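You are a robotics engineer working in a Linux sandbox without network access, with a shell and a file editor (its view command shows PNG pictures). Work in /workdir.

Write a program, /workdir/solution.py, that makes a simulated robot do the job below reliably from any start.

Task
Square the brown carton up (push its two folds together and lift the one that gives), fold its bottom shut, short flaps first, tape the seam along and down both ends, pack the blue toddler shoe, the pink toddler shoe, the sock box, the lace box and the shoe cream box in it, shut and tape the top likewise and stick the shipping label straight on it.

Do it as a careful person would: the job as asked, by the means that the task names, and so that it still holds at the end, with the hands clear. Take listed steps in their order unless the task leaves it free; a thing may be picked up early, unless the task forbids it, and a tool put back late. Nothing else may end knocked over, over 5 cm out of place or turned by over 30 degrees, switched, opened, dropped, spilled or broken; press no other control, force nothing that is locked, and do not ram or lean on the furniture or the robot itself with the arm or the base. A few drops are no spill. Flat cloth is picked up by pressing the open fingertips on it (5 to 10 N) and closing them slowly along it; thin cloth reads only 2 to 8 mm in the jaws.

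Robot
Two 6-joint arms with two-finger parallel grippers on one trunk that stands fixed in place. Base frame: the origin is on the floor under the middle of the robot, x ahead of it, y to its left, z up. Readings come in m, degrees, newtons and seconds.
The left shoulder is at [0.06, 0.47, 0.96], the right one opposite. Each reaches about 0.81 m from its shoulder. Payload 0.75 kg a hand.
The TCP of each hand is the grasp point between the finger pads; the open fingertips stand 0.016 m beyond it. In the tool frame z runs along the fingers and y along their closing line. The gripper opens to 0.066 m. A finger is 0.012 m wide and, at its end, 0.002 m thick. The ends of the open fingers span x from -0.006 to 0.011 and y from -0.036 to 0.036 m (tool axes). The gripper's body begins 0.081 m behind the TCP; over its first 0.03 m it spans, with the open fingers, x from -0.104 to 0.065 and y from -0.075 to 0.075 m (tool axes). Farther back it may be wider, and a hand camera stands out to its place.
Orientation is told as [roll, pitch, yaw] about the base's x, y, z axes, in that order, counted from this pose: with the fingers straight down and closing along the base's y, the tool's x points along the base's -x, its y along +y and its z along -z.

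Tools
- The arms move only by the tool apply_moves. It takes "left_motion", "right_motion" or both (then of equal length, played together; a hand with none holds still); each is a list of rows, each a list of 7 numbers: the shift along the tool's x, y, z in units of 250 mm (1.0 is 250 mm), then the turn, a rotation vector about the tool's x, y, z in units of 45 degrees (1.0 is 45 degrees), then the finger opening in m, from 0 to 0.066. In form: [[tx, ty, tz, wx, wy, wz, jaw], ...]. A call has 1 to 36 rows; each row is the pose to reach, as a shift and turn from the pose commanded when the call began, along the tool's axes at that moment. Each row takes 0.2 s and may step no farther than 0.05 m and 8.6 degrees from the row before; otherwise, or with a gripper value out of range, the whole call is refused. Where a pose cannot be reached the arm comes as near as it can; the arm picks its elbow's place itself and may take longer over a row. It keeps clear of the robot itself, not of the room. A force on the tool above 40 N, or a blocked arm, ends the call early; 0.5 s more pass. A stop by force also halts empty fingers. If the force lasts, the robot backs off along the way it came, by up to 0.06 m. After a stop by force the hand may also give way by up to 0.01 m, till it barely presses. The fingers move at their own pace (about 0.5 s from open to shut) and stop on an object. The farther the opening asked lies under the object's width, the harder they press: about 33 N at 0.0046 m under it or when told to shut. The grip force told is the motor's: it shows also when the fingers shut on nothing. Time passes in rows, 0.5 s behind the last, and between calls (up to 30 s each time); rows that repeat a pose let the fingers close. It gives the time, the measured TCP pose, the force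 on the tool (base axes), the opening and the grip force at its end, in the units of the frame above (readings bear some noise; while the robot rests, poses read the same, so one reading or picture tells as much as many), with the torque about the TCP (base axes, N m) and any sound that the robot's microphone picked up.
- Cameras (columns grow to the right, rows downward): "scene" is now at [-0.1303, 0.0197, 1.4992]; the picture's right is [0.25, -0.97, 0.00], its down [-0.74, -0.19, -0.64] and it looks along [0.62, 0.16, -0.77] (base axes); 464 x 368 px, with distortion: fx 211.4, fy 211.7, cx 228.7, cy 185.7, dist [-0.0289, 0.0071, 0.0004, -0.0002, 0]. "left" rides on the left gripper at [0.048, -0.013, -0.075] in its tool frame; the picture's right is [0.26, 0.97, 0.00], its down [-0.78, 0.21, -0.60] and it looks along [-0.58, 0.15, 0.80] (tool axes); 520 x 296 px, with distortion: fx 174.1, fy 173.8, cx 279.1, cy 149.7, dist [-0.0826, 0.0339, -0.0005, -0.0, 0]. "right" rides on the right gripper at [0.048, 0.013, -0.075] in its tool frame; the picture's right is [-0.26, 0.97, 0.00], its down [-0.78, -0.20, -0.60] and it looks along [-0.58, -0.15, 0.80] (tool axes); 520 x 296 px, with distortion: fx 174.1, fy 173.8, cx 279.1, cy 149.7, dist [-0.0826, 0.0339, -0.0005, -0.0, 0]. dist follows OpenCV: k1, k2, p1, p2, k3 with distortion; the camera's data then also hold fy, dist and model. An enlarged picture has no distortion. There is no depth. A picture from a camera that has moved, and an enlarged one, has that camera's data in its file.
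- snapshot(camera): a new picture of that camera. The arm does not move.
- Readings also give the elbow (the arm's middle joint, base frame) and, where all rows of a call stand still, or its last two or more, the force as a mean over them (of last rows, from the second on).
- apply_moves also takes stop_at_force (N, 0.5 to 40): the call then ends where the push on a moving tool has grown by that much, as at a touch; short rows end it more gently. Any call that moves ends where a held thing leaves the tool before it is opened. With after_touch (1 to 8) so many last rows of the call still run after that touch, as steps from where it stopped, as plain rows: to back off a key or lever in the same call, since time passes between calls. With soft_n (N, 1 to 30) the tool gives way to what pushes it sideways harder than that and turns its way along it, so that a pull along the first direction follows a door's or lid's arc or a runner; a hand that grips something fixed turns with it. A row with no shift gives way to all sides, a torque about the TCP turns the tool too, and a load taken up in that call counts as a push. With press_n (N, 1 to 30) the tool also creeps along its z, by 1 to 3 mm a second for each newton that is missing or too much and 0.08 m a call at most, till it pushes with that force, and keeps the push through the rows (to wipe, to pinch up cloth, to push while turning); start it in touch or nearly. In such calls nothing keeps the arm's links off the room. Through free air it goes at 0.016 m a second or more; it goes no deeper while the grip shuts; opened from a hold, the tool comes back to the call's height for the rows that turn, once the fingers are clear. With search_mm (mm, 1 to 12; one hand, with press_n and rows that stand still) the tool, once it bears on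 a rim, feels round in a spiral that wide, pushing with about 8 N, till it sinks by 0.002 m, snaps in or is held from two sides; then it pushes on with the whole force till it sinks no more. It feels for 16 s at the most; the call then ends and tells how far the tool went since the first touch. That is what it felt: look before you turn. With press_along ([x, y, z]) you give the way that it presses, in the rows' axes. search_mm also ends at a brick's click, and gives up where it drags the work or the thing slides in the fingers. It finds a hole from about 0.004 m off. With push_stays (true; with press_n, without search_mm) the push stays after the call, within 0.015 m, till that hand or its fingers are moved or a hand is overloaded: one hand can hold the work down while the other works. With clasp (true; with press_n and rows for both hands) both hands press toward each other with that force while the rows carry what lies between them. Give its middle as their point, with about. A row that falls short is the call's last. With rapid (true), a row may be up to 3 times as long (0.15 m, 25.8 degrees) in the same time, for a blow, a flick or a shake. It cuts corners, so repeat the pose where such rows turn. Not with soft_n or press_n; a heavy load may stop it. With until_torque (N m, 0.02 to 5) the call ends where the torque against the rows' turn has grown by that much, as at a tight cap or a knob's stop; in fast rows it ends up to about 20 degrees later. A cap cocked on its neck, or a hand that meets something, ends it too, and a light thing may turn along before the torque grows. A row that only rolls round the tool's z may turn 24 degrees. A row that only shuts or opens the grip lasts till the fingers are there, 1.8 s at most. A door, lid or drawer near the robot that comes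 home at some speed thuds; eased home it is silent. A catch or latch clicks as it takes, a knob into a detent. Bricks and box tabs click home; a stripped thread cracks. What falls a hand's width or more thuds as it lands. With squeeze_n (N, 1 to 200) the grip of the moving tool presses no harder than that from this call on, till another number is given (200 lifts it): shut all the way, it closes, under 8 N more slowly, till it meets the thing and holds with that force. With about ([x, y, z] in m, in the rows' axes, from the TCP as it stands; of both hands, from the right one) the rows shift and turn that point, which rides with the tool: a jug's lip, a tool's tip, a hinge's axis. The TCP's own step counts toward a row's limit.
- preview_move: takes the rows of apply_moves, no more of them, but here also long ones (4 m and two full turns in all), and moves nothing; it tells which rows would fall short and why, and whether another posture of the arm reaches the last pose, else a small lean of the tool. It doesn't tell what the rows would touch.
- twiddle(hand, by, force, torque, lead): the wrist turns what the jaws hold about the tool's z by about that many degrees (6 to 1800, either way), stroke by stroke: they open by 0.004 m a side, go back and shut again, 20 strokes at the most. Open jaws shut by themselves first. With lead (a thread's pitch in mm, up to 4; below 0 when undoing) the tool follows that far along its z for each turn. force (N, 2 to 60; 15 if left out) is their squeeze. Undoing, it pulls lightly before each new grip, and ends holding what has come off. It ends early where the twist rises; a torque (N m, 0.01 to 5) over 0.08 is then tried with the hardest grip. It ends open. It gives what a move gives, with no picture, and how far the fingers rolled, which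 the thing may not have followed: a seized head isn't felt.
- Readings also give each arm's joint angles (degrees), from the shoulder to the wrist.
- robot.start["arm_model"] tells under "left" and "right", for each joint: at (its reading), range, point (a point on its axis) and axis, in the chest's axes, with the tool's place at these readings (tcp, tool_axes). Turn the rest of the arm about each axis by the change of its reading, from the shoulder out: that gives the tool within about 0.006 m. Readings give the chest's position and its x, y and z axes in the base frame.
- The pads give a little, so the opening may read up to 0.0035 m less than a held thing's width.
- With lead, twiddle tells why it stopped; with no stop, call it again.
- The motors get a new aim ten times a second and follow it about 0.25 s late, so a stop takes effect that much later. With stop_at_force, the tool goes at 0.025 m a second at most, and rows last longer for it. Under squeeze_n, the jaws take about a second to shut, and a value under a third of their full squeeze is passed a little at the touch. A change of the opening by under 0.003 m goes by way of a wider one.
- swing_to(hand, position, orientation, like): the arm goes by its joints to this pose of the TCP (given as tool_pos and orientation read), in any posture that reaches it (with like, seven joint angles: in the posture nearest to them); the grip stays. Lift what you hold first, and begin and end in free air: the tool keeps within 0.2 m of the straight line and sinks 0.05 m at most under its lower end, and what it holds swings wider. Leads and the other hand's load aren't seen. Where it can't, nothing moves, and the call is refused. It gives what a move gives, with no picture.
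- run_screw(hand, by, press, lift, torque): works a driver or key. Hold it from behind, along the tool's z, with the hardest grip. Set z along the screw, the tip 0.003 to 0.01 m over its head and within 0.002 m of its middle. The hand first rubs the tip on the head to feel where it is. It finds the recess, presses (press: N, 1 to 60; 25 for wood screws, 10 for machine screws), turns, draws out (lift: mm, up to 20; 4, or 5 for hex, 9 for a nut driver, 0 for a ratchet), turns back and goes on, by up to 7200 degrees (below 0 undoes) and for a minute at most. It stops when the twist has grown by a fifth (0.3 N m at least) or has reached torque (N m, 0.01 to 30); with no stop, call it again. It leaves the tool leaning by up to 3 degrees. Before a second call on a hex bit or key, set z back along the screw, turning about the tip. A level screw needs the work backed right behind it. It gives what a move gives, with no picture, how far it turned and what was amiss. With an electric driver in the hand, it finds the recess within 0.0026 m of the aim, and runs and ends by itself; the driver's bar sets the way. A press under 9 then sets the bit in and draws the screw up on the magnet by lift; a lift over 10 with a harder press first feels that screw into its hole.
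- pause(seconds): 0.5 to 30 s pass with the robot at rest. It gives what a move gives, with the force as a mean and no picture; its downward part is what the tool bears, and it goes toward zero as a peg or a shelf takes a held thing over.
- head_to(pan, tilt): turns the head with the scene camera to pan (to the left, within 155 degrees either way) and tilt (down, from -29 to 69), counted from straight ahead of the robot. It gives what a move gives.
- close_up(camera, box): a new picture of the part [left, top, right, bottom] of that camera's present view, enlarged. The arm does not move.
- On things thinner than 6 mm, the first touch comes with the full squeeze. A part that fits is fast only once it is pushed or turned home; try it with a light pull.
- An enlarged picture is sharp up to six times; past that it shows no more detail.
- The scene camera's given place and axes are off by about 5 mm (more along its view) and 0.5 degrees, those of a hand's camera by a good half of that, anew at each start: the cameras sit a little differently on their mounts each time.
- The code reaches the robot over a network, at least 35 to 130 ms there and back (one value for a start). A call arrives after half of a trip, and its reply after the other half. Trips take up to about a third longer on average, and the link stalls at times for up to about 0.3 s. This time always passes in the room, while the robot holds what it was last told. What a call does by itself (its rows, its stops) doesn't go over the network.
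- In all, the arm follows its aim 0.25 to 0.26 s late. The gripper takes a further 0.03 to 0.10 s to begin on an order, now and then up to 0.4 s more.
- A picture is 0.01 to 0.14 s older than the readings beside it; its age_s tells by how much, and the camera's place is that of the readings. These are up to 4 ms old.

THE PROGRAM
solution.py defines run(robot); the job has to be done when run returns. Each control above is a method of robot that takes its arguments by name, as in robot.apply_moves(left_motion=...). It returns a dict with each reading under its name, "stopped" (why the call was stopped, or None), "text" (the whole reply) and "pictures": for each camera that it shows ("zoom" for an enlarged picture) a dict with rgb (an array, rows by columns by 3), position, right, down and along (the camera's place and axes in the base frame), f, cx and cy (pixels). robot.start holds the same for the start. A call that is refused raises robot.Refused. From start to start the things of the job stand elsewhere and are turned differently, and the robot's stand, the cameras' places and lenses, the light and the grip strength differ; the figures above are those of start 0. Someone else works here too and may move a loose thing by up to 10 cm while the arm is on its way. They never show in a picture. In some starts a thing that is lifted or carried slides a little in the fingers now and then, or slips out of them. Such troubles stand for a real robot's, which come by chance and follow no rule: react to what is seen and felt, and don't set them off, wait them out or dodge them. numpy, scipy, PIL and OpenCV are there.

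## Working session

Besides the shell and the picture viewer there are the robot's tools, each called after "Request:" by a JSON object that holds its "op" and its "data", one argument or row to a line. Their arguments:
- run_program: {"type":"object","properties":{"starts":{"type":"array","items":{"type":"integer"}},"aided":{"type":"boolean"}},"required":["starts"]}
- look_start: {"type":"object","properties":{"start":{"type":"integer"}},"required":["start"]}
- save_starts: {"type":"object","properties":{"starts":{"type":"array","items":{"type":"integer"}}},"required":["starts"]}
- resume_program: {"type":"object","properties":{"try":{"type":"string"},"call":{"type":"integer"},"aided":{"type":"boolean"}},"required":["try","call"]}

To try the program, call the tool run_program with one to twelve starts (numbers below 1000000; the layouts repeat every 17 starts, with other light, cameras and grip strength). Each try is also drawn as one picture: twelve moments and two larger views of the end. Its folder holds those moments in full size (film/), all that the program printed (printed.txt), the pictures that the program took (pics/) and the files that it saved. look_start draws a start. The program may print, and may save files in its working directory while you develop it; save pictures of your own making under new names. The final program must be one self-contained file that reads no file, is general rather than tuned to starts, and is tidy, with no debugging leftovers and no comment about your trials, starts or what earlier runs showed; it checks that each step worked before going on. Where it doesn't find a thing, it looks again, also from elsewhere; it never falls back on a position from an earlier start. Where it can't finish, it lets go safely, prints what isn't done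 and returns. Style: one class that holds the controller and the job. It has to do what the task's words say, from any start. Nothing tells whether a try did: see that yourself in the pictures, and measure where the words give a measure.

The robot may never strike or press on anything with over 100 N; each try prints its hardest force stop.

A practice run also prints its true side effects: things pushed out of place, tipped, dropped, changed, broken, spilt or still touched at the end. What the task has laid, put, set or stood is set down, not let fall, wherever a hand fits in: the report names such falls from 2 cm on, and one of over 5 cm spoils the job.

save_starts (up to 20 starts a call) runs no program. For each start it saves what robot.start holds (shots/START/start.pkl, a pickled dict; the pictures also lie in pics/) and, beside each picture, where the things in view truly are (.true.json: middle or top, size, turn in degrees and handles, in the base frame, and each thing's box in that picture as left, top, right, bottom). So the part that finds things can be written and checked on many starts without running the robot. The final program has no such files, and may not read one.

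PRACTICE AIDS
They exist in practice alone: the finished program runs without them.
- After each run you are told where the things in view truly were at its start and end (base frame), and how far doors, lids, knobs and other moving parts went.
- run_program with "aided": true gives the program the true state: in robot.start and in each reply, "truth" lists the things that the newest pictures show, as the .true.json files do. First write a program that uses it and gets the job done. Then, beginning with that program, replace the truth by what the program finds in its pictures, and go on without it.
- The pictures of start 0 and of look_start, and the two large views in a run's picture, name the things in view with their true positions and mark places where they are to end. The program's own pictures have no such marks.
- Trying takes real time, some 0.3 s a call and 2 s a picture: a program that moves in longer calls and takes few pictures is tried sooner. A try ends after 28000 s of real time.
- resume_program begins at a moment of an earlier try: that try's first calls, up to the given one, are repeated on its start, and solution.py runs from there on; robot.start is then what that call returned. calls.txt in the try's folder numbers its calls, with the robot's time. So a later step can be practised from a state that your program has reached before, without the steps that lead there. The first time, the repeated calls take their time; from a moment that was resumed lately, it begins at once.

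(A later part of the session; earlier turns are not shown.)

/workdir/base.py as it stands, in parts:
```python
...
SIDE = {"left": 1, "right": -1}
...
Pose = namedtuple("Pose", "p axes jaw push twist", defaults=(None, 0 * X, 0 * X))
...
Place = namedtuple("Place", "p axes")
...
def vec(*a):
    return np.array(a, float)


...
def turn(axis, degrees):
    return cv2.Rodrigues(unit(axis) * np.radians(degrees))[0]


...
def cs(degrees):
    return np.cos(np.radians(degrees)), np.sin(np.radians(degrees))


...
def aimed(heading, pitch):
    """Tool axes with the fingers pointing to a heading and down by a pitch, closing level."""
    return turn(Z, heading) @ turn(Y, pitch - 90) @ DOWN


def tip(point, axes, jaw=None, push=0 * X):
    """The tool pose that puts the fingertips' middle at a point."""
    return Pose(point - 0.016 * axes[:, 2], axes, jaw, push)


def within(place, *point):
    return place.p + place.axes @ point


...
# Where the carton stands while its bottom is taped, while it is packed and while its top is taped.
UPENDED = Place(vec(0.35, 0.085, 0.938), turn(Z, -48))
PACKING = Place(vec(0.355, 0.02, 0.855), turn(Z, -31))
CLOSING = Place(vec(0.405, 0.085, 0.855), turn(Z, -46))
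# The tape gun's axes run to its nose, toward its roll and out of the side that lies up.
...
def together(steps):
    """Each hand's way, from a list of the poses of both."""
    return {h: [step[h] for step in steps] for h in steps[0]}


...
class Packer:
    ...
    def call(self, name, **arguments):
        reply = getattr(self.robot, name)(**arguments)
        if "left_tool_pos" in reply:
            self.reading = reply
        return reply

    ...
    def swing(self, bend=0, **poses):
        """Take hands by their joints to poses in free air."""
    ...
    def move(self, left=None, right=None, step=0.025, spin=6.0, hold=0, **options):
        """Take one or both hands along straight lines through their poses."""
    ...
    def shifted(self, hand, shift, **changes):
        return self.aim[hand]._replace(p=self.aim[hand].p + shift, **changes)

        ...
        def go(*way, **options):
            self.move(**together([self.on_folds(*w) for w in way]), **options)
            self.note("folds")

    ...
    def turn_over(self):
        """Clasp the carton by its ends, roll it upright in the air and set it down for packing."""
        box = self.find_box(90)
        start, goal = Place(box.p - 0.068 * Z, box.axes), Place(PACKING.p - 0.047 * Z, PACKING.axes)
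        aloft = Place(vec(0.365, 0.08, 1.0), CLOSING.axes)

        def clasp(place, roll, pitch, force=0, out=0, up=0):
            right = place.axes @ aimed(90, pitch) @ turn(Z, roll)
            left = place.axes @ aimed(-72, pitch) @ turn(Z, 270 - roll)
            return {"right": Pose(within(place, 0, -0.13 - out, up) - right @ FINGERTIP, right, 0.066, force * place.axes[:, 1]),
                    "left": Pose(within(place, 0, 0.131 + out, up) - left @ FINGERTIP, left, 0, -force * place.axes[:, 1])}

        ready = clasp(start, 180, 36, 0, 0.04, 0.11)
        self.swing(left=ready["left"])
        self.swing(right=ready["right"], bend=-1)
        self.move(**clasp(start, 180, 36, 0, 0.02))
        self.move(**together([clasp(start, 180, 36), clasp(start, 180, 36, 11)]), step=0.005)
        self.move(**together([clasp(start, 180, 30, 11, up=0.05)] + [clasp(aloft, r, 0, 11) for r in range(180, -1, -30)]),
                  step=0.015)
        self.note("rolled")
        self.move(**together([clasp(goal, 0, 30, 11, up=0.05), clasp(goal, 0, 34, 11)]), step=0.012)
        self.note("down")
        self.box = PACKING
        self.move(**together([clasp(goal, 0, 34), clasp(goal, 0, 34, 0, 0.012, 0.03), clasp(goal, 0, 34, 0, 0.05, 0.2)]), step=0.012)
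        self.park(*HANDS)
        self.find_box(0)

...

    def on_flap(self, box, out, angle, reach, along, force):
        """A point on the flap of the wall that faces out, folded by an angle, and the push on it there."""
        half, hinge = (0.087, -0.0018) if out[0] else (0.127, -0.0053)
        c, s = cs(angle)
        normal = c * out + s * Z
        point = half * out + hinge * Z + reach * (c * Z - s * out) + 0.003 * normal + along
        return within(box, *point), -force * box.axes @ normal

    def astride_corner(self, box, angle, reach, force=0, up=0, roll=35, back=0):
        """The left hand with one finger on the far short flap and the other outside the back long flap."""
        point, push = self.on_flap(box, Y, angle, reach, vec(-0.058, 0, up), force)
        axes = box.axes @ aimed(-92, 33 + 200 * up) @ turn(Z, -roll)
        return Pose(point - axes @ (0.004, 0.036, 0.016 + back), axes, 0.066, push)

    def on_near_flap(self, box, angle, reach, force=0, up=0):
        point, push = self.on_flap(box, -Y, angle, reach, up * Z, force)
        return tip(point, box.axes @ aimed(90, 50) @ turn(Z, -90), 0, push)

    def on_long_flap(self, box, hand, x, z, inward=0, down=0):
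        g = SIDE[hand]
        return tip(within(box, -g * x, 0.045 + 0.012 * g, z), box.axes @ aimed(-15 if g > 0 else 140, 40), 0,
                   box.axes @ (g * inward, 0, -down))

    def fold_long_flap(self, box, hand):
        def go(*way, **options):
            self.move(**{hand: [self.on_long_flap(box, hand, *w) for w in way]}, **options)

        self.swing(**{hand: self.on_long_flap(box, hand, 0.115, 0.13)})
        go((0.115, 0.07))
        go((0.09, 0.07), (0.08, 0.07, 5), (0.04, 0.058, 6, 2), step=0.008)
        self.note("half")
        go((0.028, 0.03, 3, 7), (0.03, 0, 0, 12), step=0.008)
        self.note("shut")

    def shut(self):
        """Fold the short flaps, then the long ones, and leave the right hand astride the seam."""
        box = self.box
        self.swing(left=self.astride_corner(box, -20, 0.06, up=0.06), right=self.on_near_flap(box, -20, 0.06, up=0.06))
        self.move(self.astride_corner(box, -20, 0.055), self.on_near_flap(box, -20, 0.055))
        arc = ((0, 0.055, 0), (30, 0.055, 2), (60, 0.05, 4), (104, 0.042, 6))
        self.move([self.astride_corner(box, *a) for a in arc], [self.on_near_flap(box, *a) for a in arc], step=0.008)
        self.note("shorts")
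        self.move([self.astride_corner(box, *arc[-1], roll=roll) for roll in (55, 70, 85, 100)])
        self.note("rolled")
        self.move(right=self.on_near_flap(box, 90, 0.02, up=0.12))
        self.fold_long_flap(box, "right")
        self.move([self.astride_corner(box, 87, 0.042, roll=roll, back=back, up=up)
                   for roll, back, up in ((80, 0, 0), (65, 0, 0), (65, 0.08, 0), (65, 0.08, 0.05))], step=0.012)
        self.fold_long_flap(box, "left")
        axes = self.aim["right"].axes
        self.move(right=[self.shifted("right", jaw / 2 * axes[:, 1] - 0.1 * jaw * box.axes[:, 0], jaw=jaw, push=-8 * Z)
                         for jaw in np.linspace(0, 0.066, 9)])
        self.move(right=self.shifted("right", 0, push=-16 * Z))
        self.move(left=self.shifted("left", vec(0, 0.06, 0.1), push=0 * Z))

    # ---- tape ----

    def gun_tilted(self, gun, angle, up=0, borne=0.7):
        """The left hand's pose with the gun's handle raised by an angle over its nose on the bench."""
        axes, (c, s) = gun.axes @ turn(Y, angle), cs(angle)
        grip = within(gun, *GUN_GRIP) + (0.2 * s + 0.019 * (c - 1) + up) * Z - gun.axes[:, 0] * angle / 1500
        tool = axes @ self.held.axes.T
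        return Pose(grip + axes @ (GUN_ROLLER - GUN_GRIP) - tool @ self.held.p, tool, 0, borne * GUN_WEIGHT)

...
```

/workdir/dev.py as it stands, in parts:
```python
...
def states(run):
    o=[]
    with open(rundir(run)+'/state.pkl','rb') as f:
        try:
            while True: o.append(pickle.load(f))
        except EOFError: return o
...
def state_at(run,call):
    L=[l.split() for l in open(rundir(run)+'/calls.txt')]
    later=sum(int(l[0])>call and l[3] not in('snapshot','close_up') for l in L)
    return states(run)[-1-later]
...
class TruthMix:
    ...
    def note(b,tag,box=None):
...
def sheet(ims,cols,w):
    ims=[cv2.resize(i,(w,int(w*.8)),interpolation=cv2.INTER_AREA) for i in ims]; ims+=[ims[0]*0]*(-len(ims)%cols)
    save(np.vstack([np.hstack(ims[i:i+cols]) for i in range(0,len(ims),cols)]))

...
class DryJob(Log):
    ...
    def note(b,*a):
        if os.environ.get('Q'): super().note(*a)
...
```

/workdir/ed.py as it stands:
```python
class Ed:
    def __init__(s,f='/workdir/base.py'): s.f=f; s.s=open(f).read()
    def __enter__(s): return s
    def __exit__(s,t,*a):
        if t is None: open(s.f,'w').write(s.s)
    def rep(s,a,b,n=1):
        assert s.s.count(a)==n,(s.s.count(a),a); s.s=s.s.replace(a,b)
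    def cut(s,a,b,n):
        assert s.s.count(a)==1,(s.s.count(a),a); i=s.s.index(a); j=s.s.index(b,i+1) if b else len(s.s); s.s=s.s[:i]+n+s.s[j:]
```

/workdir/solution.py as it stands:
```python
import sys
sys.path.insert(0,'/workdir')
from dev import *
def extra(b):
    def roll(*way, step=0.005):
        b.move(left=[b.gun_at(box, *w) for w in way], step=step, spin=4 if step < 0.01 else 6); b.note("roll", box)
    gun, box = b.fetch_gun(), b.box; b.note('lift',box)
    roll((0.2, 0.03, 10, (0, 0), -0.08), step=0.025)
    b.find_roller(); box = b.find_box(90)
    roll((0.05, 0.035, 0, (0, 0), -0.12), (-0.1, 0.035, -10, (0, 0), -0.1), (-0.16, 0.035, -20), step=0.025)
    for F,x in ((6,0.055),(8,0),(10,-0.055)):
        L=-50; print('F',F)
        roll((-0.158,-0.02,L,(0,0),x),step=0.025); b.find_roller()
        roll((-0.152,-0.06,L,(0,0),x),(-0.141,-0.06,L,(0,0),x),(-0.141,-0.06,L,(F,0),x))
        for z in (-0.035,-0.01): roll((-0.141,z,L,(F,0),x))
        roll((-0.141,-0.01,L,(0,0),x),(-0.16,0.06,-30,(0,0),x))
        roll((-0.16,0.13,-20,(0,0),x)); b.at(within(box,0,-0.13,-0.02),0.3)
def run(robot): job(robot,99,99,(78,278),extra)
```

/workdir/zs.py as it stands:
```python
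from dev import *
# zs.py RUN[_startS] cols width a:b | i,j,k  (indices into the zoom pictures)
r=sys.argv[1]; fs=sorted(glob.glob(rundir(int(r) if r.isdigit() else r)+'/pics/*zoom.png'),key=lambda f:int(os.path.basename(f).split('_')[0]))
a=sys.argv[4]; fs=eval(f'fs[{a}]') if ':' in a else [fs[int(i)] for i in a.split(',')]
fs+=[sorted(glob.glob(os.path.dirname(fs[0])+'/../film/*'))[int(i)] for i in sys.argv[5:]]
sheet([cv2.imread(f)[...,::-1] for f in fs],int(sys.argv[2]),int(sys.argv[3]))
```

Request:
{"op": "resume_program", "data": {
  "try": "078_start14",
  "call": 278,
  "aided": true
}}

```text
start 14: the program ran to its end; ended at 564 s after 21 calls; force stops 0; side effects: pk gun is still touched; pk gun does not stay where it was left; picture: runs/079_start14/film.png
truly, at the start (base frame, m): blue toddler shoe middle [0.444, -0.457, 0.781], turned 1.0 degrees; brown carton inside top [0.405, 0.13, 0.828], turned -90.0 degrees; pink toddler shoe middle [0.594, -0.331, 0.781], turned -108.0 degrees; sock box middle [0.459, -0.301, 0.756], turned 68.0 degrees; lace box middle [0.327, -0.352, 0.752], turned -81.0 degrees; shoe cream box middle [0.485, -0.392, 0.757], turned -89.0 degrees; shipping label middle [0.685, 0.235, 0.815], turned -90.0 degrees; brown carton back bottom flap middle [0.356, -0.04, 0.752], turned to 0.0 degrees (shut 90.0, open 0.0); brown carton front bottom flap middle [0.356, 0.13, 0.742], turned to 0.0 degrees (shut 90.0, open 0.0); brown carton right wall middle [0.455, -0.08, 0.745], turned to 2.0 degrees (shut 90.0, open 0.0); brown carton right bottom flap middle [0.36, -0.08, 0.745], turned to -0.0 degrees (shut 90.0, open 0.0); brown carton left bottom flap middle [0.36, 0.17, 0.749], turned to 0.0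 degrees (shut 90.0, open 0.0); brown carton back wall middle [0.455, -0.04, 0.752], turned to 178.0 degrees (shut 90.0, open 0.0); brown carton left wall middle [0.455, 0.17, 0.749], turned to 2.0 degrees (shut 90.0, open 0.0); brown carton back top flap middle [0.554, -0.04, 0.752], turned to 0.0 degrees (shut 90.0, open 0.0); brown carton front top flap middle [0.554, 0.13, 0.742], turned to 0.0 degrees (shut 90.0, open 0.0)
truly, at the end (base frame, m): brown carton middle [0.337, 0.244, 0.881], turned -164.0 degrees; blue toddler shoe middle [0.444, -0.457, 0.781], turned 1.0 degrees; brown carton inside top [0.361, 0.161, 0.931], turned -164.0 degrees; pink toddler shoe middle [0.594, -0.331, 0.781], turned -108.0 degrees; sock box middle [0.577, -0.49, 0.756], turned 170.0 degrees; lace box middle [0.327, -0.352, 0.752], turned -81.0 degrees; shoe cream box middle [0.485, -0.392, 0.757], turned -89.0 degrees; shipping label middle [0.685, 0.235, 0.815], turned -90.0 degrees; red tape gun middle [0.184, 0.247, 1.099], turned -1.0 degrees; brown carton back bottom flap middle [0.384, 0.078, 0.98], turned to 1.2 degrees (shut 90.0, open 0.0); brown carton back wall middle [0.385, 0.077, 0.881], turned to 90.1 degrees (shut 90.0, open 0.0); brown carton left bottom flap middle [0.442, 0.184, 0.944], turned to 75.6 degrees (shut 90.0, open 0.0); brown carton back top flap middle [0.383, 0.081, 0.783], turned to 5.3 degrees (shut 90.0, open 0.0); brown carton left wall middle [0.483, 0.196, 0.881], turned to 89.9 degrees (shut 90.0, open 0.0); brown carton right bottom flap middle [0.279, 0.137, 0.944], turned to 75.0 degrees (shut 90.0, open 0.0); brown carton left top flap middle [0.482, 0.196, 0.786], turned to 0.9 degrees (shut 90.0, open 0.0)
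truly, parts that move: brown carton back bottom flap turns from 90 (shut) to 0 (open) degrees: 0 at the start, -3.5 to 8.5 on the way, 1.2 at the end; brown carton front bottom flap turns from 90 (shut) to 0 (open) degrees: 0 at the start, 0 to 36.1 on the way, 9.4 at the end; brown carton right wall turns from 90 (shut) to 0 (open) degrees: 2 at the start, 2 to 89.9 on the way, 89.9 at the end; brown carton right bottom flap turns from 90 (shut) to 0 (open) degrees: -0 at the start, -0 to 75 on the way, 75 at the end; brown carton left bottom flap turns from 90 (shut) to 0 (open) degrees: 0 at the start, -5.6 to 103.3 on the way, 75.6 at the end; brown carton back wall turns from 90 (shut) to 0 (open) degrees: 178 at the start, 45 to 178 on the way, 90.1 at the end; brown carton left wall turns from 90 (shut) to 0 (open) degrees: 2 at the start, 2 to 135 on the way, 89.9 at the end; brown carton back top flap turns from 90 (shut) to 0 (open) degrees: 0 at the start, 0 to 17.7 on the way, 5.3 at the end
ERR RuntimeError('stopped in row 19 (left hand): the arm was blocked (upper arm on something outside); the commanded pose is now the measured one') ['extra:10', 'roll:6', 'move:503', 'demand:408'] 299
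```

```bash
cd /workdir && ./lg 79 70; python3 zs.py 79 3 480=-1 2>/dev/null; python3 zs.py 79 3 480 -17,-9,-1
```

```text
079_start14
 glance [0 2] 2 [0.7 0.06]
[293] lift box[368 193 939] -83 tilt0 rack90 l76 r75 f9 b1 L e[-6 -3 0] F[0 0 -6] w22 roller[-156 108 -132] lean-19 side-1 inhand[177 41 76] M-0.02 w21.8
[295] roll box[374 168 949] -85 tilt8 rack90 l76 r75 f9 b1 L e[-3 -4 -4] F[1 4 -3] w22 roller[-119 92 18] lean10 side3 inhand[163 50 88] M0.16 w21.8
held [167 32 93] true [163 50 88] 6
 box [373 172] -90 true [374 168] -85
STOP 299 stopped in row 19 (left hand): the arm was blocked (upper arm on something outside); the c
ERR RuntimeError('stopped in row 19 (left hand): the arm was blocked (upper arm on something outside); the commanded pose is now the measured one') ['extra:10', 'roll:6', 'move:503', 'demandTraceback (most recent call last):
  File "/workdir/zs.py", line 4, in <module>
    a=sys.argv[4]; fs=eval(f'fs[{a}]') if ':' in a else [fs[int(i)] for i in a.split(',')]
                                                         ~~^^^^^^^^
IndexError: list index out of range
```

View /workdir/pics/a.png

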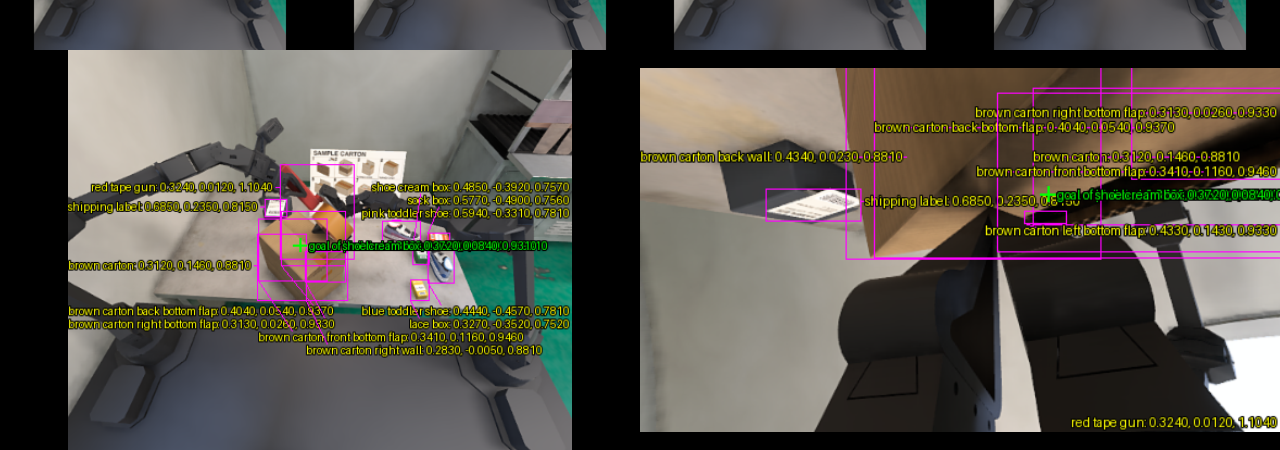

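```bash
cd /workdir && ls runs/079_start14/film; for n in 199 205 215 227 237 250 257 267 277; do paste <(grep "^$n " runs/078_start14/calls.txt) <(grep "^$n " runs/079_start14/calls.txt); done; ls runs/079_start14/pics | wc -l; ls runs/079_start14/pics | head -3;  python3 - <<'E'
from dev import *
a=states(79)[0][2]; b=state_at(78,279)[2]
for r in (a,b): print([r[k] for k in ('time_s','left_tool_pos','right_tool_pos','right_orientation')])
sheet([cv2.imread(f)[60:260,100:350,::-1] for f in sorted(glob.glob('runs/079_start14/film/*'))[-3:]+sorted(glob.glob('runs/078_start14/film/*'))[-3:-1]],5,300)
E
```

```text
00_385s.png
01_406s.png
02_406s.png
03_432s.png
04_458s.png
05_482s.png
06_482s.png
07_508s.png
08_525s.png
09_552s.png
10_552s.png
11_564s.png
199 384.6 s close_up	199 384.6 s close_up
205 389.1 s close_up	205 389.1 s close_up
215 406.4 s close_up	215 406.4 s close_up
227 425.4 s close_up	227 425.4 s close_up
237 445.6 s close_up	237 445.6 s close_up
250 472.3 s apply_moves	250 472.3 s apply_moves
257 485.9 s close_up	257 486.0 s close_up
267 502.8 s close_up	267 503.5 s close_up
277 523.1 s apply_moves	277 523.7 s apply_moves
18
323_scene.json
323_scene.png
326_zoom.json
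[528.8, [0.3322, 0.4177, 1.2546], [0.4422, 0.031, 0.9403], [-3.5, -48.3, 86.6]]
[527.9, [0.3323, 0.4072, 1.2484], [0.3727, 0.0811, 0.9561], [-2.6, -50.5, 93.5]]
```

View /workdir/pics/a.png

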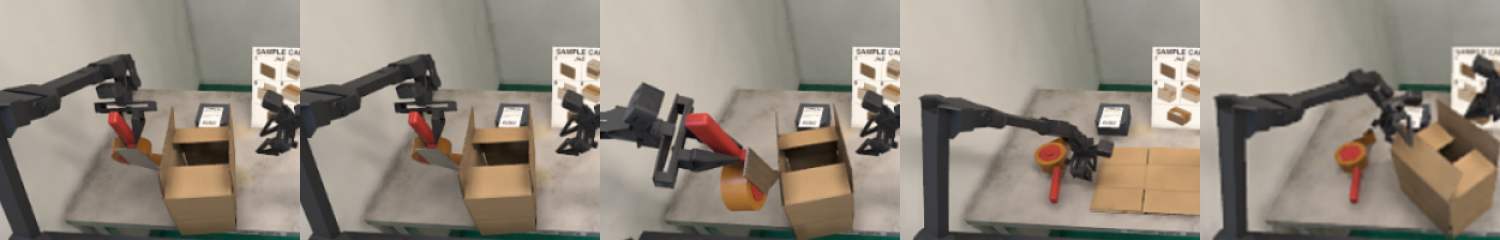

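```bash
cd /workdir && paste <(sed -n 251,278p runs/078_start14/calls.txt) <(sed -n 251,278p runs/079_start14/calls.txt | cut -d' ' -f2) | tr '\n' ';'; python3 - <<'E'
from dev import *
sheet([cv2.imread(f)[60:260,130:380,::-1] for f in sorted(glob.glob('runs/079_start14/film/*'))[6:9]],3,450)
E
```

```text
251 473.5 s pause	473.5;252 473.6 s close_up	473.6;253 479.6 s apply_moves	479.6;254 480.8 s pause	480.8;255 482.0 s apply_moves	482.0;256 485.8 s apply_moves	485.9;257 485.9 s close_up	486.0;258 489.2 s apply_moves	489.4;259 489.3 s close_up	489.5;260 491.1 s apply_moves	491.3;261 494.9 s apply_moves	495.1;262 496.1 s pause	496.3;263 497.4 s apply_moves	497.6;264 500.4 s apply_moves	501.0;265 500.5 s close_up	501.1;266 502.7 s apply_moves	503.4;267 502.8 s close_up	503.5;268 507.4 s apply_moves	508.1;269 511.3 s apply_moves	512.0;270 512.5 s pause	513.2;271 513.8 s apply_moves	514.4;272 516.8 s apply_moves	517.4;273 516.9 s close_up	517.5;274 519.1 s apply_moves	519.7;275 519.2 s close_up	519.8;276 521.9 s apply_moves	522.5;277 523.1 s apply_moves	523.7;278 524.7 s apply_moves	525.4;
```

View /workdir/pics/a.png

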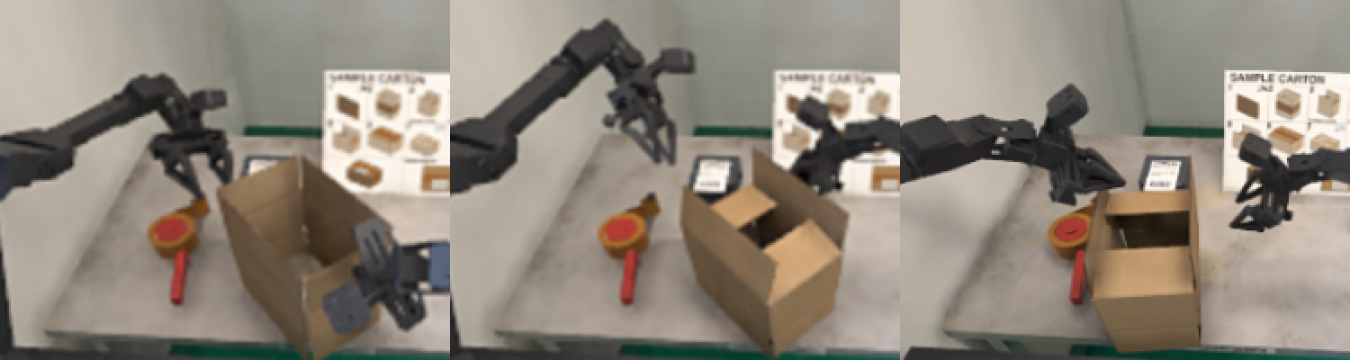

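```bash
cd /workdir && export OMP_NUM_THREADS=1 && python3 - <<'E'
from ed import Ed
with Ed() as e:
    e.cut("    def astride_corner(","    # ---- tape",'''    def astride_corner(self, box, angle, reach, force=0, up=0, roll=35, back=0):
        """The right hand with one finger on the near short flap and the other outside the left long flap."""
        point, push = self.on_short_flap(box, -Y, angle, reach, vec(-0.058, 0, up), force)
        axes = box.axes @ aimed(92, 33 + 200 * up) @ turn(Z, roll)
        return Pose(point - axes @ (0.004, -0.036, 0.016 + back), axes, 0.066, push)

    def on_far_flap(self, box, angle, reach, force=0, up=0):
        point, push = self.on_short_flap(box, Y, angle, reach, up * Z, force)
        return tip(point, box.axes @ aimed(-90, 50) @ turn(Z, -90), 0, push)

    def on_long_flap(self, box, hand, x, z, inward=0, down=0):
        g = SIDE[hand]
        return tip(within(box, -g * x, 0.064 + 0.006 * g, z), box.axes @ aimed(-15 if g > 0 else 132, 40), 0,
                   box.axes @ (g * inward, 0, -down))

    def start_long_flap(self, box, hand):
        self.swing(**{hand: self.on_long_flap(box, hand, 0.115, 0.13)})
        self.move(**{hand: self.on_long_flap(box, hand, 0.115, 0.07)})
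        self.move(**{hand: [self.on_long_flap(box, hand, *w) for w in ((0.09, 0.07), (0.08, 0.07, 4), (0.04, 0.054, 4, 2))]},
                  step=0.008)
        self.note("half")

    def finish_long_flap(self, box, hand):
        self.move(**{hand: [self.on_long_flap(box, hand, *w) for w in ((0.026, 0.03, 2, 6), (0.027, 0, 0, 12))]}, step=0.008)
        self.note("shut")

    def shut(self):
        """Fold the short flaps, then the long ones, and leave the right hand astride the seam."""
        box = self.box
        self.swing(left=self.on_far_flap(box, -20, 0.06, up=0.06), right=self.astride_corner(box, -20, 0.06, up=0.06))
        self.move(self.on_far_flap(box, -20, 0.055), self.astride_corner(box, -20, 0.055))
        arc = ((0, 0.055, 0), (30, 0.055, 2), (60, 0.05, 4), (104, 0.042, 6))
        self.move([self.on_far_flap(box, *a) for a in arc], [self.astride_corner(box, *a) for a in arc], step=0.008)
        self.note("shorts")
        self.move(right=[self.astride_corner(box, *arc[-1], roll=roll) for roll in (55, 70, 85, 100)])
        self.note("rolled")
        self.move(self.on_far_flap(box, 90, 0.02, up=0.12))
        self.start_long_flap(box, "left")
        self.move(right=[self.astride_corner(box, 87, 0.042, roll=roll, back=back, up=up)
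                         for roll, back, up in ((80, 0, 0), (65, 0, 0), (65, 0.08, 0), (65, 0.08, 0.1))], step=0.012)
        self.note("out")
        self.finish_long_flap(box, "left")
        self.start_long_flap(box, "right")
        self.finish_long_flap(box, "right")
        axes = self.aim["right"].axes
        self.move(right=[self.shifted("right", jaw / 2 * axes[:, 1], jaw=jaw, push=-8 * Z) for jaw in np.linspace(0, 0.066, 9)])
        self.move(right=self.shifted("right", 0, push=-18 * Z))
        self.move(left=self.shifted("left", vec(0, 0.06, 0.1), push=0 * Z))
        self.note("held")

''')
    e.cut("    def on_flap(","    def astride_corner(",'''    def on_short_flap(self, box, out, angle, reach, shift, force):
        """A point on the flap of the end that faces out, folded by an angle, and the push on it there."""
        c, s = cs(angle)
        normal = c * out + s * Z
        point = 0.127 * out - 0.0053 * Z + reach * (c * Z - s * out) + 0.003 * normal + shift
        return within(box, *point), -force * box.axes @ normal

''')
    e.rep("0.938), turn(Z, -48))","0.938), turn(Z, -44))")
    e.rep("CLOSING = Place(vec(0.405, 0.085, 0.855), turn(Z, -46))","CLOSING = Place(vec(0.405, 0.075, 0.855), turn(Z, -37))")
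    e.rep("Place(vec(0.365, 0.08, 1.0), CLOSING.axes)","Place(vec(0.365, 0.08, 1.0), UPENDED.axes)")
E
python3 dryall.py | cut -c1-230 | grep ERR | head -5;  Q=1 V=1 python3 dryall.py 14 | grep -E "^  (shorts|rolled|half|out|shut|held|roll) " | tr -s ' ' | paste - - ; sed -i 's/job(robot,99,99,(78,278),extra)/job(robot,2,5,("076_start14",200),extra)/' solution.py
```

```text
0: ERR shut the right arm cannot follow its way [0.254 0.068 0.965] [ 78.846  20.196  99.225 -74.321  26.528 175.6  ] ['shut:968', 'move:500']
ERR shut the right arm cannot follow its way [0.285 0.057 0.871] [  71.741   29.144  105.992 -127.449   17.715  173.105] ['shut:966', 'move:500'] moves 5
1: ERR shut the right arm cannot follow its way [0.254 0.068 0.965] [ 78.846  20.196  99.225 -74.321  26.528 175.6  ] ['shut:968', 'move:500']
ERR shut the right arm cannot follow its way [0.285 0.057 0.871] [  71.741   29.144  105.992 -127.449   17.715  173.105] ['shut:966', 'move:500'] moves 4
2: ERR shut the right arm cannot follow its way [0.254 0.068 0.965] [ 78.846  20.196  99.225 -74.321  26.528 175.6  ] ['shut:968', 'move:500']
 shorts [ 26 33 75 37 87 -24] [ 82 23 98 -75 29 128]	 roll [ 12 -17 106 48 45 -46] [ 14 -34 93 0 80 0]
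 roll [ 99 45 44 -70 78 37] [ 14 -34 93 0 80 0]	 roll [ 96 42 58 -73 74 46] [ 14 -34 93 0 80 0]
 roll [ 95 36 56 -68 74 41] [ 14 -34 93 0 80 0]	 roll [ 74 0 92 -43 39 52] [ 14 -34 93 0 80 0]
 roll [ 5 9 96 79 59 -45] [ 45 34 79 52 48 -81]	 roll [ 0 32 92 92 74 -48] [ 45 34 79 52 48 -81]
 roll [ 20 -1 107 68 35 -54] [ 45 34 79 52 48 -81]	 roll [ 11 -17 106 48 45 -47] [ 45 34 79 52 48 -81]
 rolled [ 16 40 78 82 102 -30] [ 76 11 128 38 -58 -22]	 roll [ 14 -11 116 59 28 -59] [ 14 -34 92 0 80 0]
 roll [ 87 44 51 -65 64 55] [ 14 -34 92 0 80 0]	 roll [ 83 42 62 -69 60 62] [ 14 -34 92 0 80 0]
 roll [ 87 54 40 -69 73 42] [ 14 -34 92 0 80 0]	 roll [ 68 11 93 -57 32 71] [ 14 -34 92 0 80 0]
 roll [ 4 18 101 90 51 -61] [ 39 53 60 53 57 -90]	 roll [ -1 42 90 99 70 -59] [ 39 53 60 53 57 -90]
 roll [ 20 8 111 92 27 -80] [ 39 53 60 53 57 -90]	 roll [ 14 -11 116 59 28 -59] [ 39 53 60 53 57 -90]
```

```bash
cd /workdir && export OMP_NUM_THREADS=1 && python3 - <<'E'
from ed import Ed
with Ed() as e:
    e.rep("self.swing(left=self.on_far_flap(box, -20, 0.06, up=0.06), right=self.astride_corner(box, -20, 0.06, up=0.06))","self.swing(left=self.on_far_flap(box, -20, 0.06, up=0.06))\n        self.swing(right=self.astride_corner(box, -20, 0.06, up=0.06), bend=-1)")
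E
python3 dryall.py | cut -c1-230 | grep ERR | head -5;  Q=1 V=1 python3 dryall.py 14 | grep -E "^  (shorts|rolled|half|out|shut|held) " | tr -s ' ' | paste - - 
```

```text
 shorts [ 26 33 75 37 87 -24] [ 82 23 98 104 -29 -50]	 rolled [ 26 33 75 37 87 -24] [ 77 19 102 104 -25 12]
 half [ 36 -8 125 49 22 -61] [ 77 19 102 104 -25 12]	 out [ 36 -8 125 49 22 -61] [ 79 16 60 160 -70 -82]
 shut [ 36 0 130 75 17 -90] [ 79 16 60 160 -70 -82]	 half [ 36 0 130 75 17 -90] [ 51 39 55 39 50 -54]
 shut [ 36 0 130 75 17 -90] [ 50 43 63 43 43 -62]	 held [ 25 -16 122 44 36 -60] [ 53 38 71 44 38 -62]
 rolled [ 16 40 78 82 102 -30] [ 76 11 128 38 -58 -23]	 shorts [ 23 45 71 39 78 -25] [ 71 29 106 52 -17 -6]
 rolled [ 23 45 71 39 78 -25] [ 66 27 107 42 -13 65]	 half [ 36 7 125 97 12 -108] [ 66 27 107 42 -13 65]
 out [ 36 7 125 97 12 -108] [ 68 12 81 168 -49 -96]	 shut [ 36 18 127 131 16 -143] [ 68 12 81 168 -49 -96]
 half [ 36 18 127 131 16 -143] [ 45 58 36 44 59 -65]	 shut [ 36 18 127 131 16 -143] [ 44 61 43 47 52 -72]
 held [ 26 -2 125 66 21 -81] [ 47 54 58 51 46 -78]	
```

```bash
cd /workdir && export OMP_NUM_THREADS=1 && python3 - <<'E'
from ed import Ed
with Ed() as e:
    e.rep("aimed(92, 33 + 200 * up)","aimed(92, 33)")
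    e.rep("aimed(-15 if g > 0 else 132, 40)","aimed(-25 if g > 0 else 130, 40)")
E
python3 dryall.py 14 0 | cut -c1-230 | grep ERR | head -5
```

```text
(no output)
```

Request:
{"op": "resume_program", "data": {
  "try": "076_start14",
  "call": 200,
  "aided": true
}}

```text
start 14: the program ran to its end; ended at 515 s after 70 calls; force stops 1, the hardest at 41 N; side effects: pk carton left bottom is still touched; picture: runs/080_start14/film.png
truly, at the start (base frame, m): blue toddler shoe middle [0.444, -0.457, 0.781], turned 1.0 degrees; brown carton inside top [0.405, 0.13, 0.828], turned -90.0 degrees; pink toddler shoe middle [0.594, -0.331, 0.781], turned -108.0 degrees; sock box middle [0.459, -0.301, 0.756], turned 68.0 degrees; lace box middle [0.327, -0.352, 0.752], turned -81.0 degrees; shoe cream box middle [0.485, -0.392, 0.757], turned -89.0 degrees; shipping label middle [0.685, 0.235, 0.815], turned -90.0 degrees; brown carton back bottom flap middle [0.356, -0.04, 0.752], turned to 0.0 degrees (shut 90.0, open 0.0); brown carton front bottom flap middle [0.356, 0.13, 0.742], turned to 0.0 degrees (shut 90.0, open 0.0); brown carton right wall middle [0.455, -0.08, 0.745], turned to 2.0 degrees (shut 90.0, open 0.0); brown carton right bottom flap middle [0.36, -0.08, 0.745], turned to -0.0 degrees (shut 90.0, open 0.0); brown carton left bottom flap middle [0.36, 0.17, 0.749], turned to 0.0 degrees (shut 90.0, open 0.0); brown carton back wall middle [0.455, -0.04, 0.752], turned to 178.0 degrees (shut 90.0, open 0.0); brown carton left wall middle [0.455, 0.17, 0.749], turned to 2.0 degrees (shut 90.0, open 0.0); brown carton back top flap middle [0.554, -0.04, 0.752], turned to 0.0 degrees (shut 90.0, open 0.0); brown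 carton front top flap middle [0.554, 0.13, 0.742], turned to 0.0 degrees (shut 90.0, open 0.0)
truly, at the end (base frame, m): brown carton middle [0.333, 0.075, 0.881], turned -110.0 degrees; blue toddler shoe middle [0.444, -0.457, 0.781], turned 1.0 degrees; pink toddler shoe middle [0.594, -0.331, 0.781], turned -108.0 degrees; sock box middle [0.577, -0.49, 0.756], turned 170.0 degrees; lace box middle [0.327, -0.352, 0.752], turned -81.0 degrees; shipping label middle [0.685, 0.235, 0.815], turned -90.0 degrees; brown carton left bottom flap middle [0.452, 0.149, 0.975], turned to 3.5 degrees (shut 90.0, open 0.0); brown carton front bottom flap middle [0.335, 0.074, 0.98], turned to 1.5 degrees (shut 90.0, open 0.0); brown carton left wall middle [0.452, 0.152, 0.88], turned to 80.5 degrees (shut 90.0, open 0.0); brown carton back bottom flap middle [0.487, -0.01, 0.978], turned to -1.2 degrees (shut 90.0, open 0.0); brown carton back wall middle [0.485, -0.009, 0.88], turned to 99.5 degrees (shut 90.0, open 0.0); brown carton right bottom flap middle [0.367, -0.086, 0.975], turned to 1.3 degrees (shut 90.0, open 0.0); brown carton left top flap middle [0.451, 0.152, 0.786], turned to 0.1 degrees (shut 90.0, open 0.0); brown carton front top flap middle [0.331, 0.075, 0.783], turned to -1.6 degrees (shut 90.0, open 0.0); brown carton right wall middle [0.366, -0.087, 0.88], turned to 80.5 degrees (shut 90.0, open 0.0); brown carton back top flap middle [0.475, -0.006, 0.782], turned to 12.7 degrees (shut 90.0, open 0.0)
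truly, parts that move: brown carton back bottom flap turns from 90 (shut) to 0 (open) degrees: 0 at the start, -1.3 to 0 on the way, -1.2 at the end; brown carton front bottom flap turns from 90 (shut) to 0 (open) degrees: 0 at the start, -0.6 to 1.5 on the way, 1.5 at the end; brown carton right wall turns from 90 (shut) to 0 (open) degrees: 2 at the start, 2 to 135 on the way, 80.5 at the end; brown carton right bottom flap turns from 90 (shut) to 0 (open) degrees: -0 at the start, -6 to 1.4 on the way, 1.3 at the end; brown carton left bottom flap turns from 90 (shut) to 0 (open) degrees: 0 at the start, -6.1 to 3.7 on the way, 3.5 at the end; brown carton back wall turns from 90 (shut) to 0 (open) degrees: 178 at the start, 45 to 178 on the way, 99.5 at the end; brown carton left wall turns from 90 (shut) to 0 (open) degrees: 2 at the start, 2 to 135 on the way, 80.5 at the end; brown carton back top flap turns from 90 (shut) to 0 (open) degrees: 0 at the start, 0 to 12.7 on the way, 12.7 at the end
ERR RuntimeError('stopped in row 6 (left hand): the force on the tool passed its limit at 41 N (the readings are from after the stop); the commanded pose is now the measured one') ['shut:976', 'finish_long_flap:957', 'move:503', 'demand:408'] 270
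```

```bash
cd /workdir && ./lg 80 90 | grep -v folds
```

```text
080_start14
== 2 square the carton up @201
 tube [446 260] 0 -85
[206] OFF flat carton [443 258] 1 true [455 256] 0
 tube [398 151] -1 -11
== 3 stand it on end @228
 tube [398 152] -1 -12
[234] pinch box[406 2 887] -1 tilt89 rack86 l0 L e[4 -1 2] F[-1 6 1] w2 R e[5 1 2] F[0 -2 3] w3
[237] stood box[353 22 939] -9 tilt1 rack90 l-2 r0 f1 b-0 L e[3 1 5] F[4 -1 5] w2 R e[3 1 4] F[5 4 4] w2
== 4 slide @239
 box [351 21] -9 true [354 22] -9
 box [356 92] -44 true [361 90] -43
== 5 shut @252
[259] shorts box[340 122 939] -24 tilt0 rack40 l2 r1 f-1 b-1 L e[-0 -4 10] F[3 0 19] w0 R e[3 1 -9] F[-1 0 2] w66
[261] rolled box[358 90 941] -0 tilt2 rack45 l1 r1 f1 b-1 L e[-2 3 -7] F[1 1 2] w0 R e[-2 1 -12] F[-1 4 -2] w66
[267] half box[405 40 936] -17 tilt1 rack77 l4 r1 f1 b-1 L e[6 -3 26] F[-9 5 18] w0 R e[-1 -0 -10] F[-1 3 -2] w66
[269] out box[405 40 936] -17 tilt1 rack77 l4 f1 b-1 L e[7 -4 26] F[-9 4 16] w0 R e[-4 3 3] F[1 1 -2] w66
STOP 270 stopped in row 6 (left hand): the force on the tool passed its limit at 41 N (the readings
ERR RuntimeError('stopped in row 6 (left hand): the force on the tool passed its limit at 41 N (the readings are from after the stop); the commanded pose is now the measured one') ['shut:976
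```

```bash
cd /workdir && export OMP_NUM_THREADS=1 && grep folds runs/080*/log.txt | cut -c1-110 | tail -4; python3 - <<'E'
from ed import Ed
with Ed() as e:
    e.cut("    def on_far_flap(","    def on_long_flap(",'''    def amid_short_flaps(self, box, angle, reach, force=0, up=0):
        touches = {h: self.on_short_flap(box, g * Y, angle, reach, up * Z, force) for h, g in SIDE.items()}
        return {h: tip(point, box.axes @ aimed(-90 * SIDE[h], 52) @ turn(Z, -90), 0, push) for h, (point, push) in touches.items()}

''')
    e.cut("        self.swing(left=self.on_far_flap(",'        self.start_long_flap(box, "left")','''        arc = ((0, 0.058, 0), (30, 0.058, 2), (60, 0.05, 4), (80, 0.045, 5), (104, 0.042, 6))
        self.swing(**self.amid_short_flaps(box, -20, 0.06, up=0.06))
        self.move(**self.amid_short_flaps(box, -20, 0.06))
        self.move(**together([self.amid_short_flaps(box, *a) for a in arc]), step=0.008)
        self.note("shorts")
        clear = self.amid_short_flaps(box, 90, 0.01, up=0.12)
        self.move(right=clear["right"])
        self.swing(right=self.astride_corner(box, 40, 0.05, up=0.075), bend=-1)
        self.move(right=self.astride_corner(box, 40, 0.05))
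        self.note("astride")
        self.move(right=[self.astride_corner(box, *a) for a in arc[2:]], step=0.008)
        self.move(right=[self.astride_corner(box, *arc[-1], roll=roll) for roll in (55, 70, 85, 100)])
        self.note("rolled")
        self.move(left=clear["left"])
''')
    e.rep("go((goal, 130, 6), (goal, 138, 8), step=0.012, hold=3)","go((goal, 130, 6), (goal, 137, 7), step=0.012)\n        self.call(\"pause\", seconds=15)")
E
python3 dryall.py 14 0 | cut -c1-230 | grep ERR | head -5; sed -i 's/job(robot,2,5,("076_start14",200),extra)/job(robot,5,5,(80,252),extra)/' solution.py
```

```text
[221] folds box[393 47 914] 1 tilt90 rack125 l0 r-0 L e[-11 -7 -3] F[3 -1 -5] w44 R e[-5 11 5] F[-3 -2 4] w44
[223] folds box[402 55 927] 0 tilt90 rack135 l0 r-0 b0 L e[-2 5 -12] F[1 10 -8] w44 R e[2 4 8] F[-7 -16 11] w4
[225] folds box[402 26 886] -2 tilt90 rack92 l0 r-0 L e[-1 -3 3] F[-1 1 2] w44 R e[-1 -3 -2] F[4 3 -0] w44
[227] folds box[401 5 884] -2 tilt90 rack78 l0 b0 L e[-2 1 -1] F[0 0 -4] w44 R e[-1 -0 -1] F[-0 0 -2] w44
```

Request:
{"op": "resume_program", "data": {
  "try": "080_start14",
  "call": 252,
  "aided": true
}}

```text
start 14: the program ran to its end; ended at 537 s after 31 calls; force stops 1, the hardest at 47 N; side effects: pk carton is still touched; pk carton back bottom is still touched; picture: runs/081_start14/film.png
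truly, at the start (base frame, m): blue toddler shoe middle [0.444, -0.457, 0.781], turned 1.0 degrees; brown carton inside top [0.405, 0.13, 0.828], turned -90.0 degrees; pink toddler shoe middle [0.594, -0.331, 0.781], turned -108.0 degrees; sock box middle [0.459, -0.301, 0.756], turned 68.0 degrees; lace box middle [0.327, -0.352, 0.752], turned -81.0 degrees; shoe cream box middle [0.485, -0.392, 0.757], turned -89.0 degrees; shipping label middle [0.685, 0.235, 0.815], turned -90.0 degrees; brown carton back bottom flap middle [0.356, -0.04, 0.752], turned to 0.0 degrees (shut 90.0, open 0.0); brown carton front bottom flap middle [0.356, 0.13, 0.742], turned to 0.0 degrees (shut 90.0, open 0.0); brown carton right wall middle [0.455, -0.08, 0.745], turned to 2.0 degrees (shut 90.0, open 0.0); brown carton right bottom flap middle [0.36, -0.08, 0.745], turned to -0.0 degrees (shut 90.0, open 0.0); brown carton left bottom flap middle [0.36, 0.17, 0.749], turned to 0.0 degrees (shut 90.0, open 0.0); brown carton back wall middle [0.455, -0.04, 0.752], turned to 178.0 degrees (shut 90.0, open 0.0); brown carton left wall middle [0.455, 0.17, 0.749], turned to 2.0 degrees (shut 90.0, open 0.0); brown carton back top flap middle [0.554, -0.04, 0.752], turned to 0.0 degrees (shut 90.0, open 0.0); brown carton front top flap middle [0.554, 0.13, 0.742], turned to 0.0 degrees (shut 90.0, open 0.0)
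truly, at the end (base frame, m): brown carton middle [0.337, 0.122, 0.881], turned -145.0 degrees; blue toddler shoe middle [0.444, -0.457, 0.781], turned 1.0 degrees; brown carton inside top [0.386, 0.051, 0.931], turned -145.0 degrees; pink toddler shoe middle [0.594, -0.331, 0.781], turned -108.0 degrees; sock box middle [0.577, -0.49, 0.756], turned 170.0 degrees; lace box middle [0.327, -0.352, 0.752], turned -81.0 degrees; shoe cream box middle [0.485, -0.392, 0.757], turned -89.0 degrees; shipping label middle [0.685, 0.235, 0.815], turned -90.0 degrees; brown carton front bottom flap middle [0.342, 0.114, 0.979], turned to 13.3 degrees (shut 90.0, open 0.0); brown carton left bottom flap middle [0.456, 0.099, 0.941], turned to 80.0 degrees (shut 90.0, open 0.0); brown carton back bottom flap middle [0.43, -0.012, 0.979], turned to 13.7 degrees (shut 90.0, open 0.0); brown carton left wall middle [0.491, 0.123, 0.881], turned to 90.0 degrees (shut 90.0, open 0.0); brown carton front top flap middle [0.338, 0.121, 0.783], turned to 2.2 degrees (shut 90.0, open 0.0); brown carton right bottom flap middle [0.317, 0.003, 0.941], turned to 79.6 degrees (shut 90.0, open 0.0); brown carton back wall middle [0.436, -0.02, 0.881], turned to 90.0 degrees (shut 90.0, open 0.0); brown carton left top flap middle [0.491, 0.123, 0.786], turned to 0.0 degrees (shut 90.0, open 0.0)
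truly, parts that move: brown carton back bottom flap turns from 90 (shut) to 0 (open) degrees: 0 at the start, -1.5 to 13.9 on the way, 13.7 at the end; brown carton front bottom flap turns from 90 (shut) to 0 (open) degrees: 0 at the start, -1.5 to 33 on the way, 13.3 at the end; brown carton right wall turns from 90 (shut) to 0 (open) degrees: 2 at the start, 2 to 91.1 on the way, 90 at the end; brown carton right bottom flap turns from 90 (shut) to 0 (open) degrees: -0 at the start, -0.7 to 101.9 on the way, 79.6 at the end; brown carton left bottom flap turns from 90 (shut) to 0 (open) degrees: 0 at the start, -6.1 to 114.1 on the way, 80 at the end; brown carton back wall turns from 90 (shut) to 0 (open) degrees: 178 at the start, 45 to 178 on the way, 90 at the end; brown carton left wall turns from 90 (shut) to 0 (open) degrees: 2 at the start, 2 to 135 on the way, 90 at the end; brown carton back top flap turns from 90 (shut) to 0 (open) degrees: 0 at the start, 0 to 1.1 on the way, 0.8 at the end
ERR RuntimeError('stopped in row 7 (right hand): the force on the tool passed its limit at 47 N (the readings are from after the stop); the commanded pose is now the measured one') ['shut:984', 'finish_long_flap:958', 'move:503', 'demand:408'] 283
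```

```bash
cd /workdir && ./lg 81 90 | grep -v folds
```

```text
081_start14
== 5 shut @253
[259] shorts box[357 85 939] -44 tilt0 rack88 l108 r102 f-2 b-2 L e[2 -4 -1] F[0 -3 5] w0 R e[4 3 -0] F[0 2 6] w0
[264] astride box[357 86 939] -44 tilt0 rack88 l110 r52 f-2 b-2 L e[0 -2 -4] F[-0 -2 4] w0 R e[0 -0 -2] F[-1 0 2] w66
[267] rolled box[365 80 940] -46 tilt1 rack90 l114 r98 f33 b-1 L e[0 -1 -4] F[-0 -2 5] w0 R e[-6 -1 6] F[-4 8 7] w65
[273] half box[371 72 941] -50 tilt2 rack91 l84 r98 f33 b-1 L e[2 -0 0] F[-4 -1 -1] w0 R e[-1 -1 7] F[-1 1 6] w66
[275] out box[377 62 939] -52 tilt0 rack90 l80 r82 f16 b-1 L e[4 -0 1] F[-2 -1 1] w0 R e[-1 -0 -4] F[-0 0 -2] w66
[277] shut box[389 47 939] -55 tilt0 rack90 l80 r82 f15 b-1 L e[-3 -5 -13] F[0 1 2] w0 R e[-2 -1 -4] F[-1 0 -1] w66
[282] half box[385 48 939] -56 tilt0 rack90 l80 r80 f13 b14 L e[-4 -5 -16] F[-7 -0 5] w0 R e[13 4 12] F[11 -6 12] w0
STOP 283 stopped in row 7 (right hand): the force on the tool passed its limit at 47 N (the reading
ERR RuntimeError('stopped in row 7 (right hand): the force on the tool passed its limit at 47 N (the readings are from after the stop); the commanded pose is now the measured one') ['shut:98
```

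```bash
cd /workdir && export OMP_NUM_THREADS=1
python3 - <<'E'
from ed import Ed
with Ed() as e:
    e.cut("    def on_short_flap(","    # ---- tape",'''    def on_short_flap(self, box, out, x, angle, reach, force=0, up=0):
        """A point on the flap of the end that faces out, folded by an angle, and the push on it there."""
        c, s = cs(angle)
        normal = c * out + s * Z
        point = 0.127 * out + vec(x, 0, up - 0.0053) + reach * (c * Z - s * out) + 0.003 * normal
        return within(box, *point), -force * box.axes @ normal

    def on_short_flaps(self, box, *fold):
        touches = {h: self.on_short_flap(box, g * Y, 0.009 * (1 - g), *fold) for h, g in SIDE.items()}
        return {h: tip(point, box.axes @ aimed(-90 * SIDE[h], 50) @ turn(Z, -90), 0, push) for h, (point, push) in touches.items()}

    def astride_corner(self, box, roll, *fold):
        """The left hand with one finger on the far short flap and the other outside the left long flap."""
        point, push = self.on_short_flap(box, Y, -0.057, *fold)
        axes = box.axes @ aimed(-92, 33) @ turn(Z, -roll)
        return Pose(point - axes @ (0.004, 0.036, 0.016), axes, 0.066, push + np.clip(roll / 7 - 7, 0, 5) * box.axes[:, 0])

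    def on_left_flap(self, box, x, y, z, inward=0, down=0, pitch=45):
        """The left hand's outer finger on the left long flap, with the other one beyond the far end."""
        axes = box.axes @ aimed(-92, pitch) @ turn(Z, -100)
        return Pose(within(box, x, y, z) - axes @ (0.004, -0.033, 0.016), axes, 0.066, box.axes @ (inward, 0, -down))

    def on_right_flap(self, box, x, z, inward=0, down=0):
        return tip(within(box, x, 0.058, z), box.axes @ aimed(130, 40), 0, box.axes @ (-inward, 0, -down))

    def shut(self):
        """Fold the short flaps, then the long ones, and leave the right hand astride the seam."""
        box = self.box
        arc = ((0, 0.058, 0), (30, 0.058, 2), (60, 0.05, 4), (80, 0.045, 5), (104, 0.04, 6))
        clear = self.on_short_flaps(box, 90, 0.01, 0, 0.12)
        self.swing(**self.on_short_flaps(box, -20, 0.06, 0, 0.06))
        self.move(**self.on_short_flaps(box, -20, 0.06))
        self.move(**together([self.on_short_flaps(box, *a) for a in arc]), step=0.008)
        self.note("shorts")
        self.move(clear["left"])
        self.swing(left=self.astride_corner(box, 35, 30, 0.03, 0, 0.09))
        self.move(self.astride_corner(box, 35, 30, 0.03))
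        self.move([self.astride_corner(box, 35, *a) for a in ((55, 0.03, 2), (80, 0.029, 6), (102, 0.028, 9))], step=0.008)
        self.note("astride")
        self.move([self.astride_corner(box, roll, 102, 0.028, 9) for roll in (50, 65, 80, 95, 110)])
        self.note("rolled")
        self.move([self.on_left_flap(box, *w) for w in ((-0.03, 0.1, 0.048, 4, 3, 33), (-0.029, 0.1, 0.036, 2, 4, 38))], step=0.008)
        self.note("out")
        self.move(right=clear["right"])
        self.move([self.on_left_flap(box, *w) for w in ((-0.027, 0.098, 0.02, 1, 6), (-0.027, 0.095, 0, 0, 15))], step=0.008)
        self.note("left")
        self.swing(right=self.on_right_flap(box, 0.115, 0.13))
        self.move(right=self.on_right_flap(box, 0.115, 0.07))
        way = ((0.09, 0.07), (0.08, 0.07, 4), (0.04, 0.054, 4, 2), (0.026, 0.03, 2, 6), (0.027, 0, 0, 12))
        self.move(right=[self.on_right_flap(box, *w) for w in way], step=0.008)
        self.note("right")
        axes = self.aim["right"].axes
        self.move(right=[self.shifted("right", jaw / 2 * axes[:, 1], jaw=jaw, push=-8 * Z) for jaw in np.linspace(0, 0.066, 9)])
        self.move(right=self.shifted("right", 0, push=-18 * Z))
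        self.move([self.on_left_flap(box, -0.027, y, z) for y, z in ((0.1, 0.02), (0.15, 0.1))])
        self.note("held")

''')
E
python3 dryall.py 14 0 | cut -c1-230 | grep ERR | head -5
```

```text
(no output)
```

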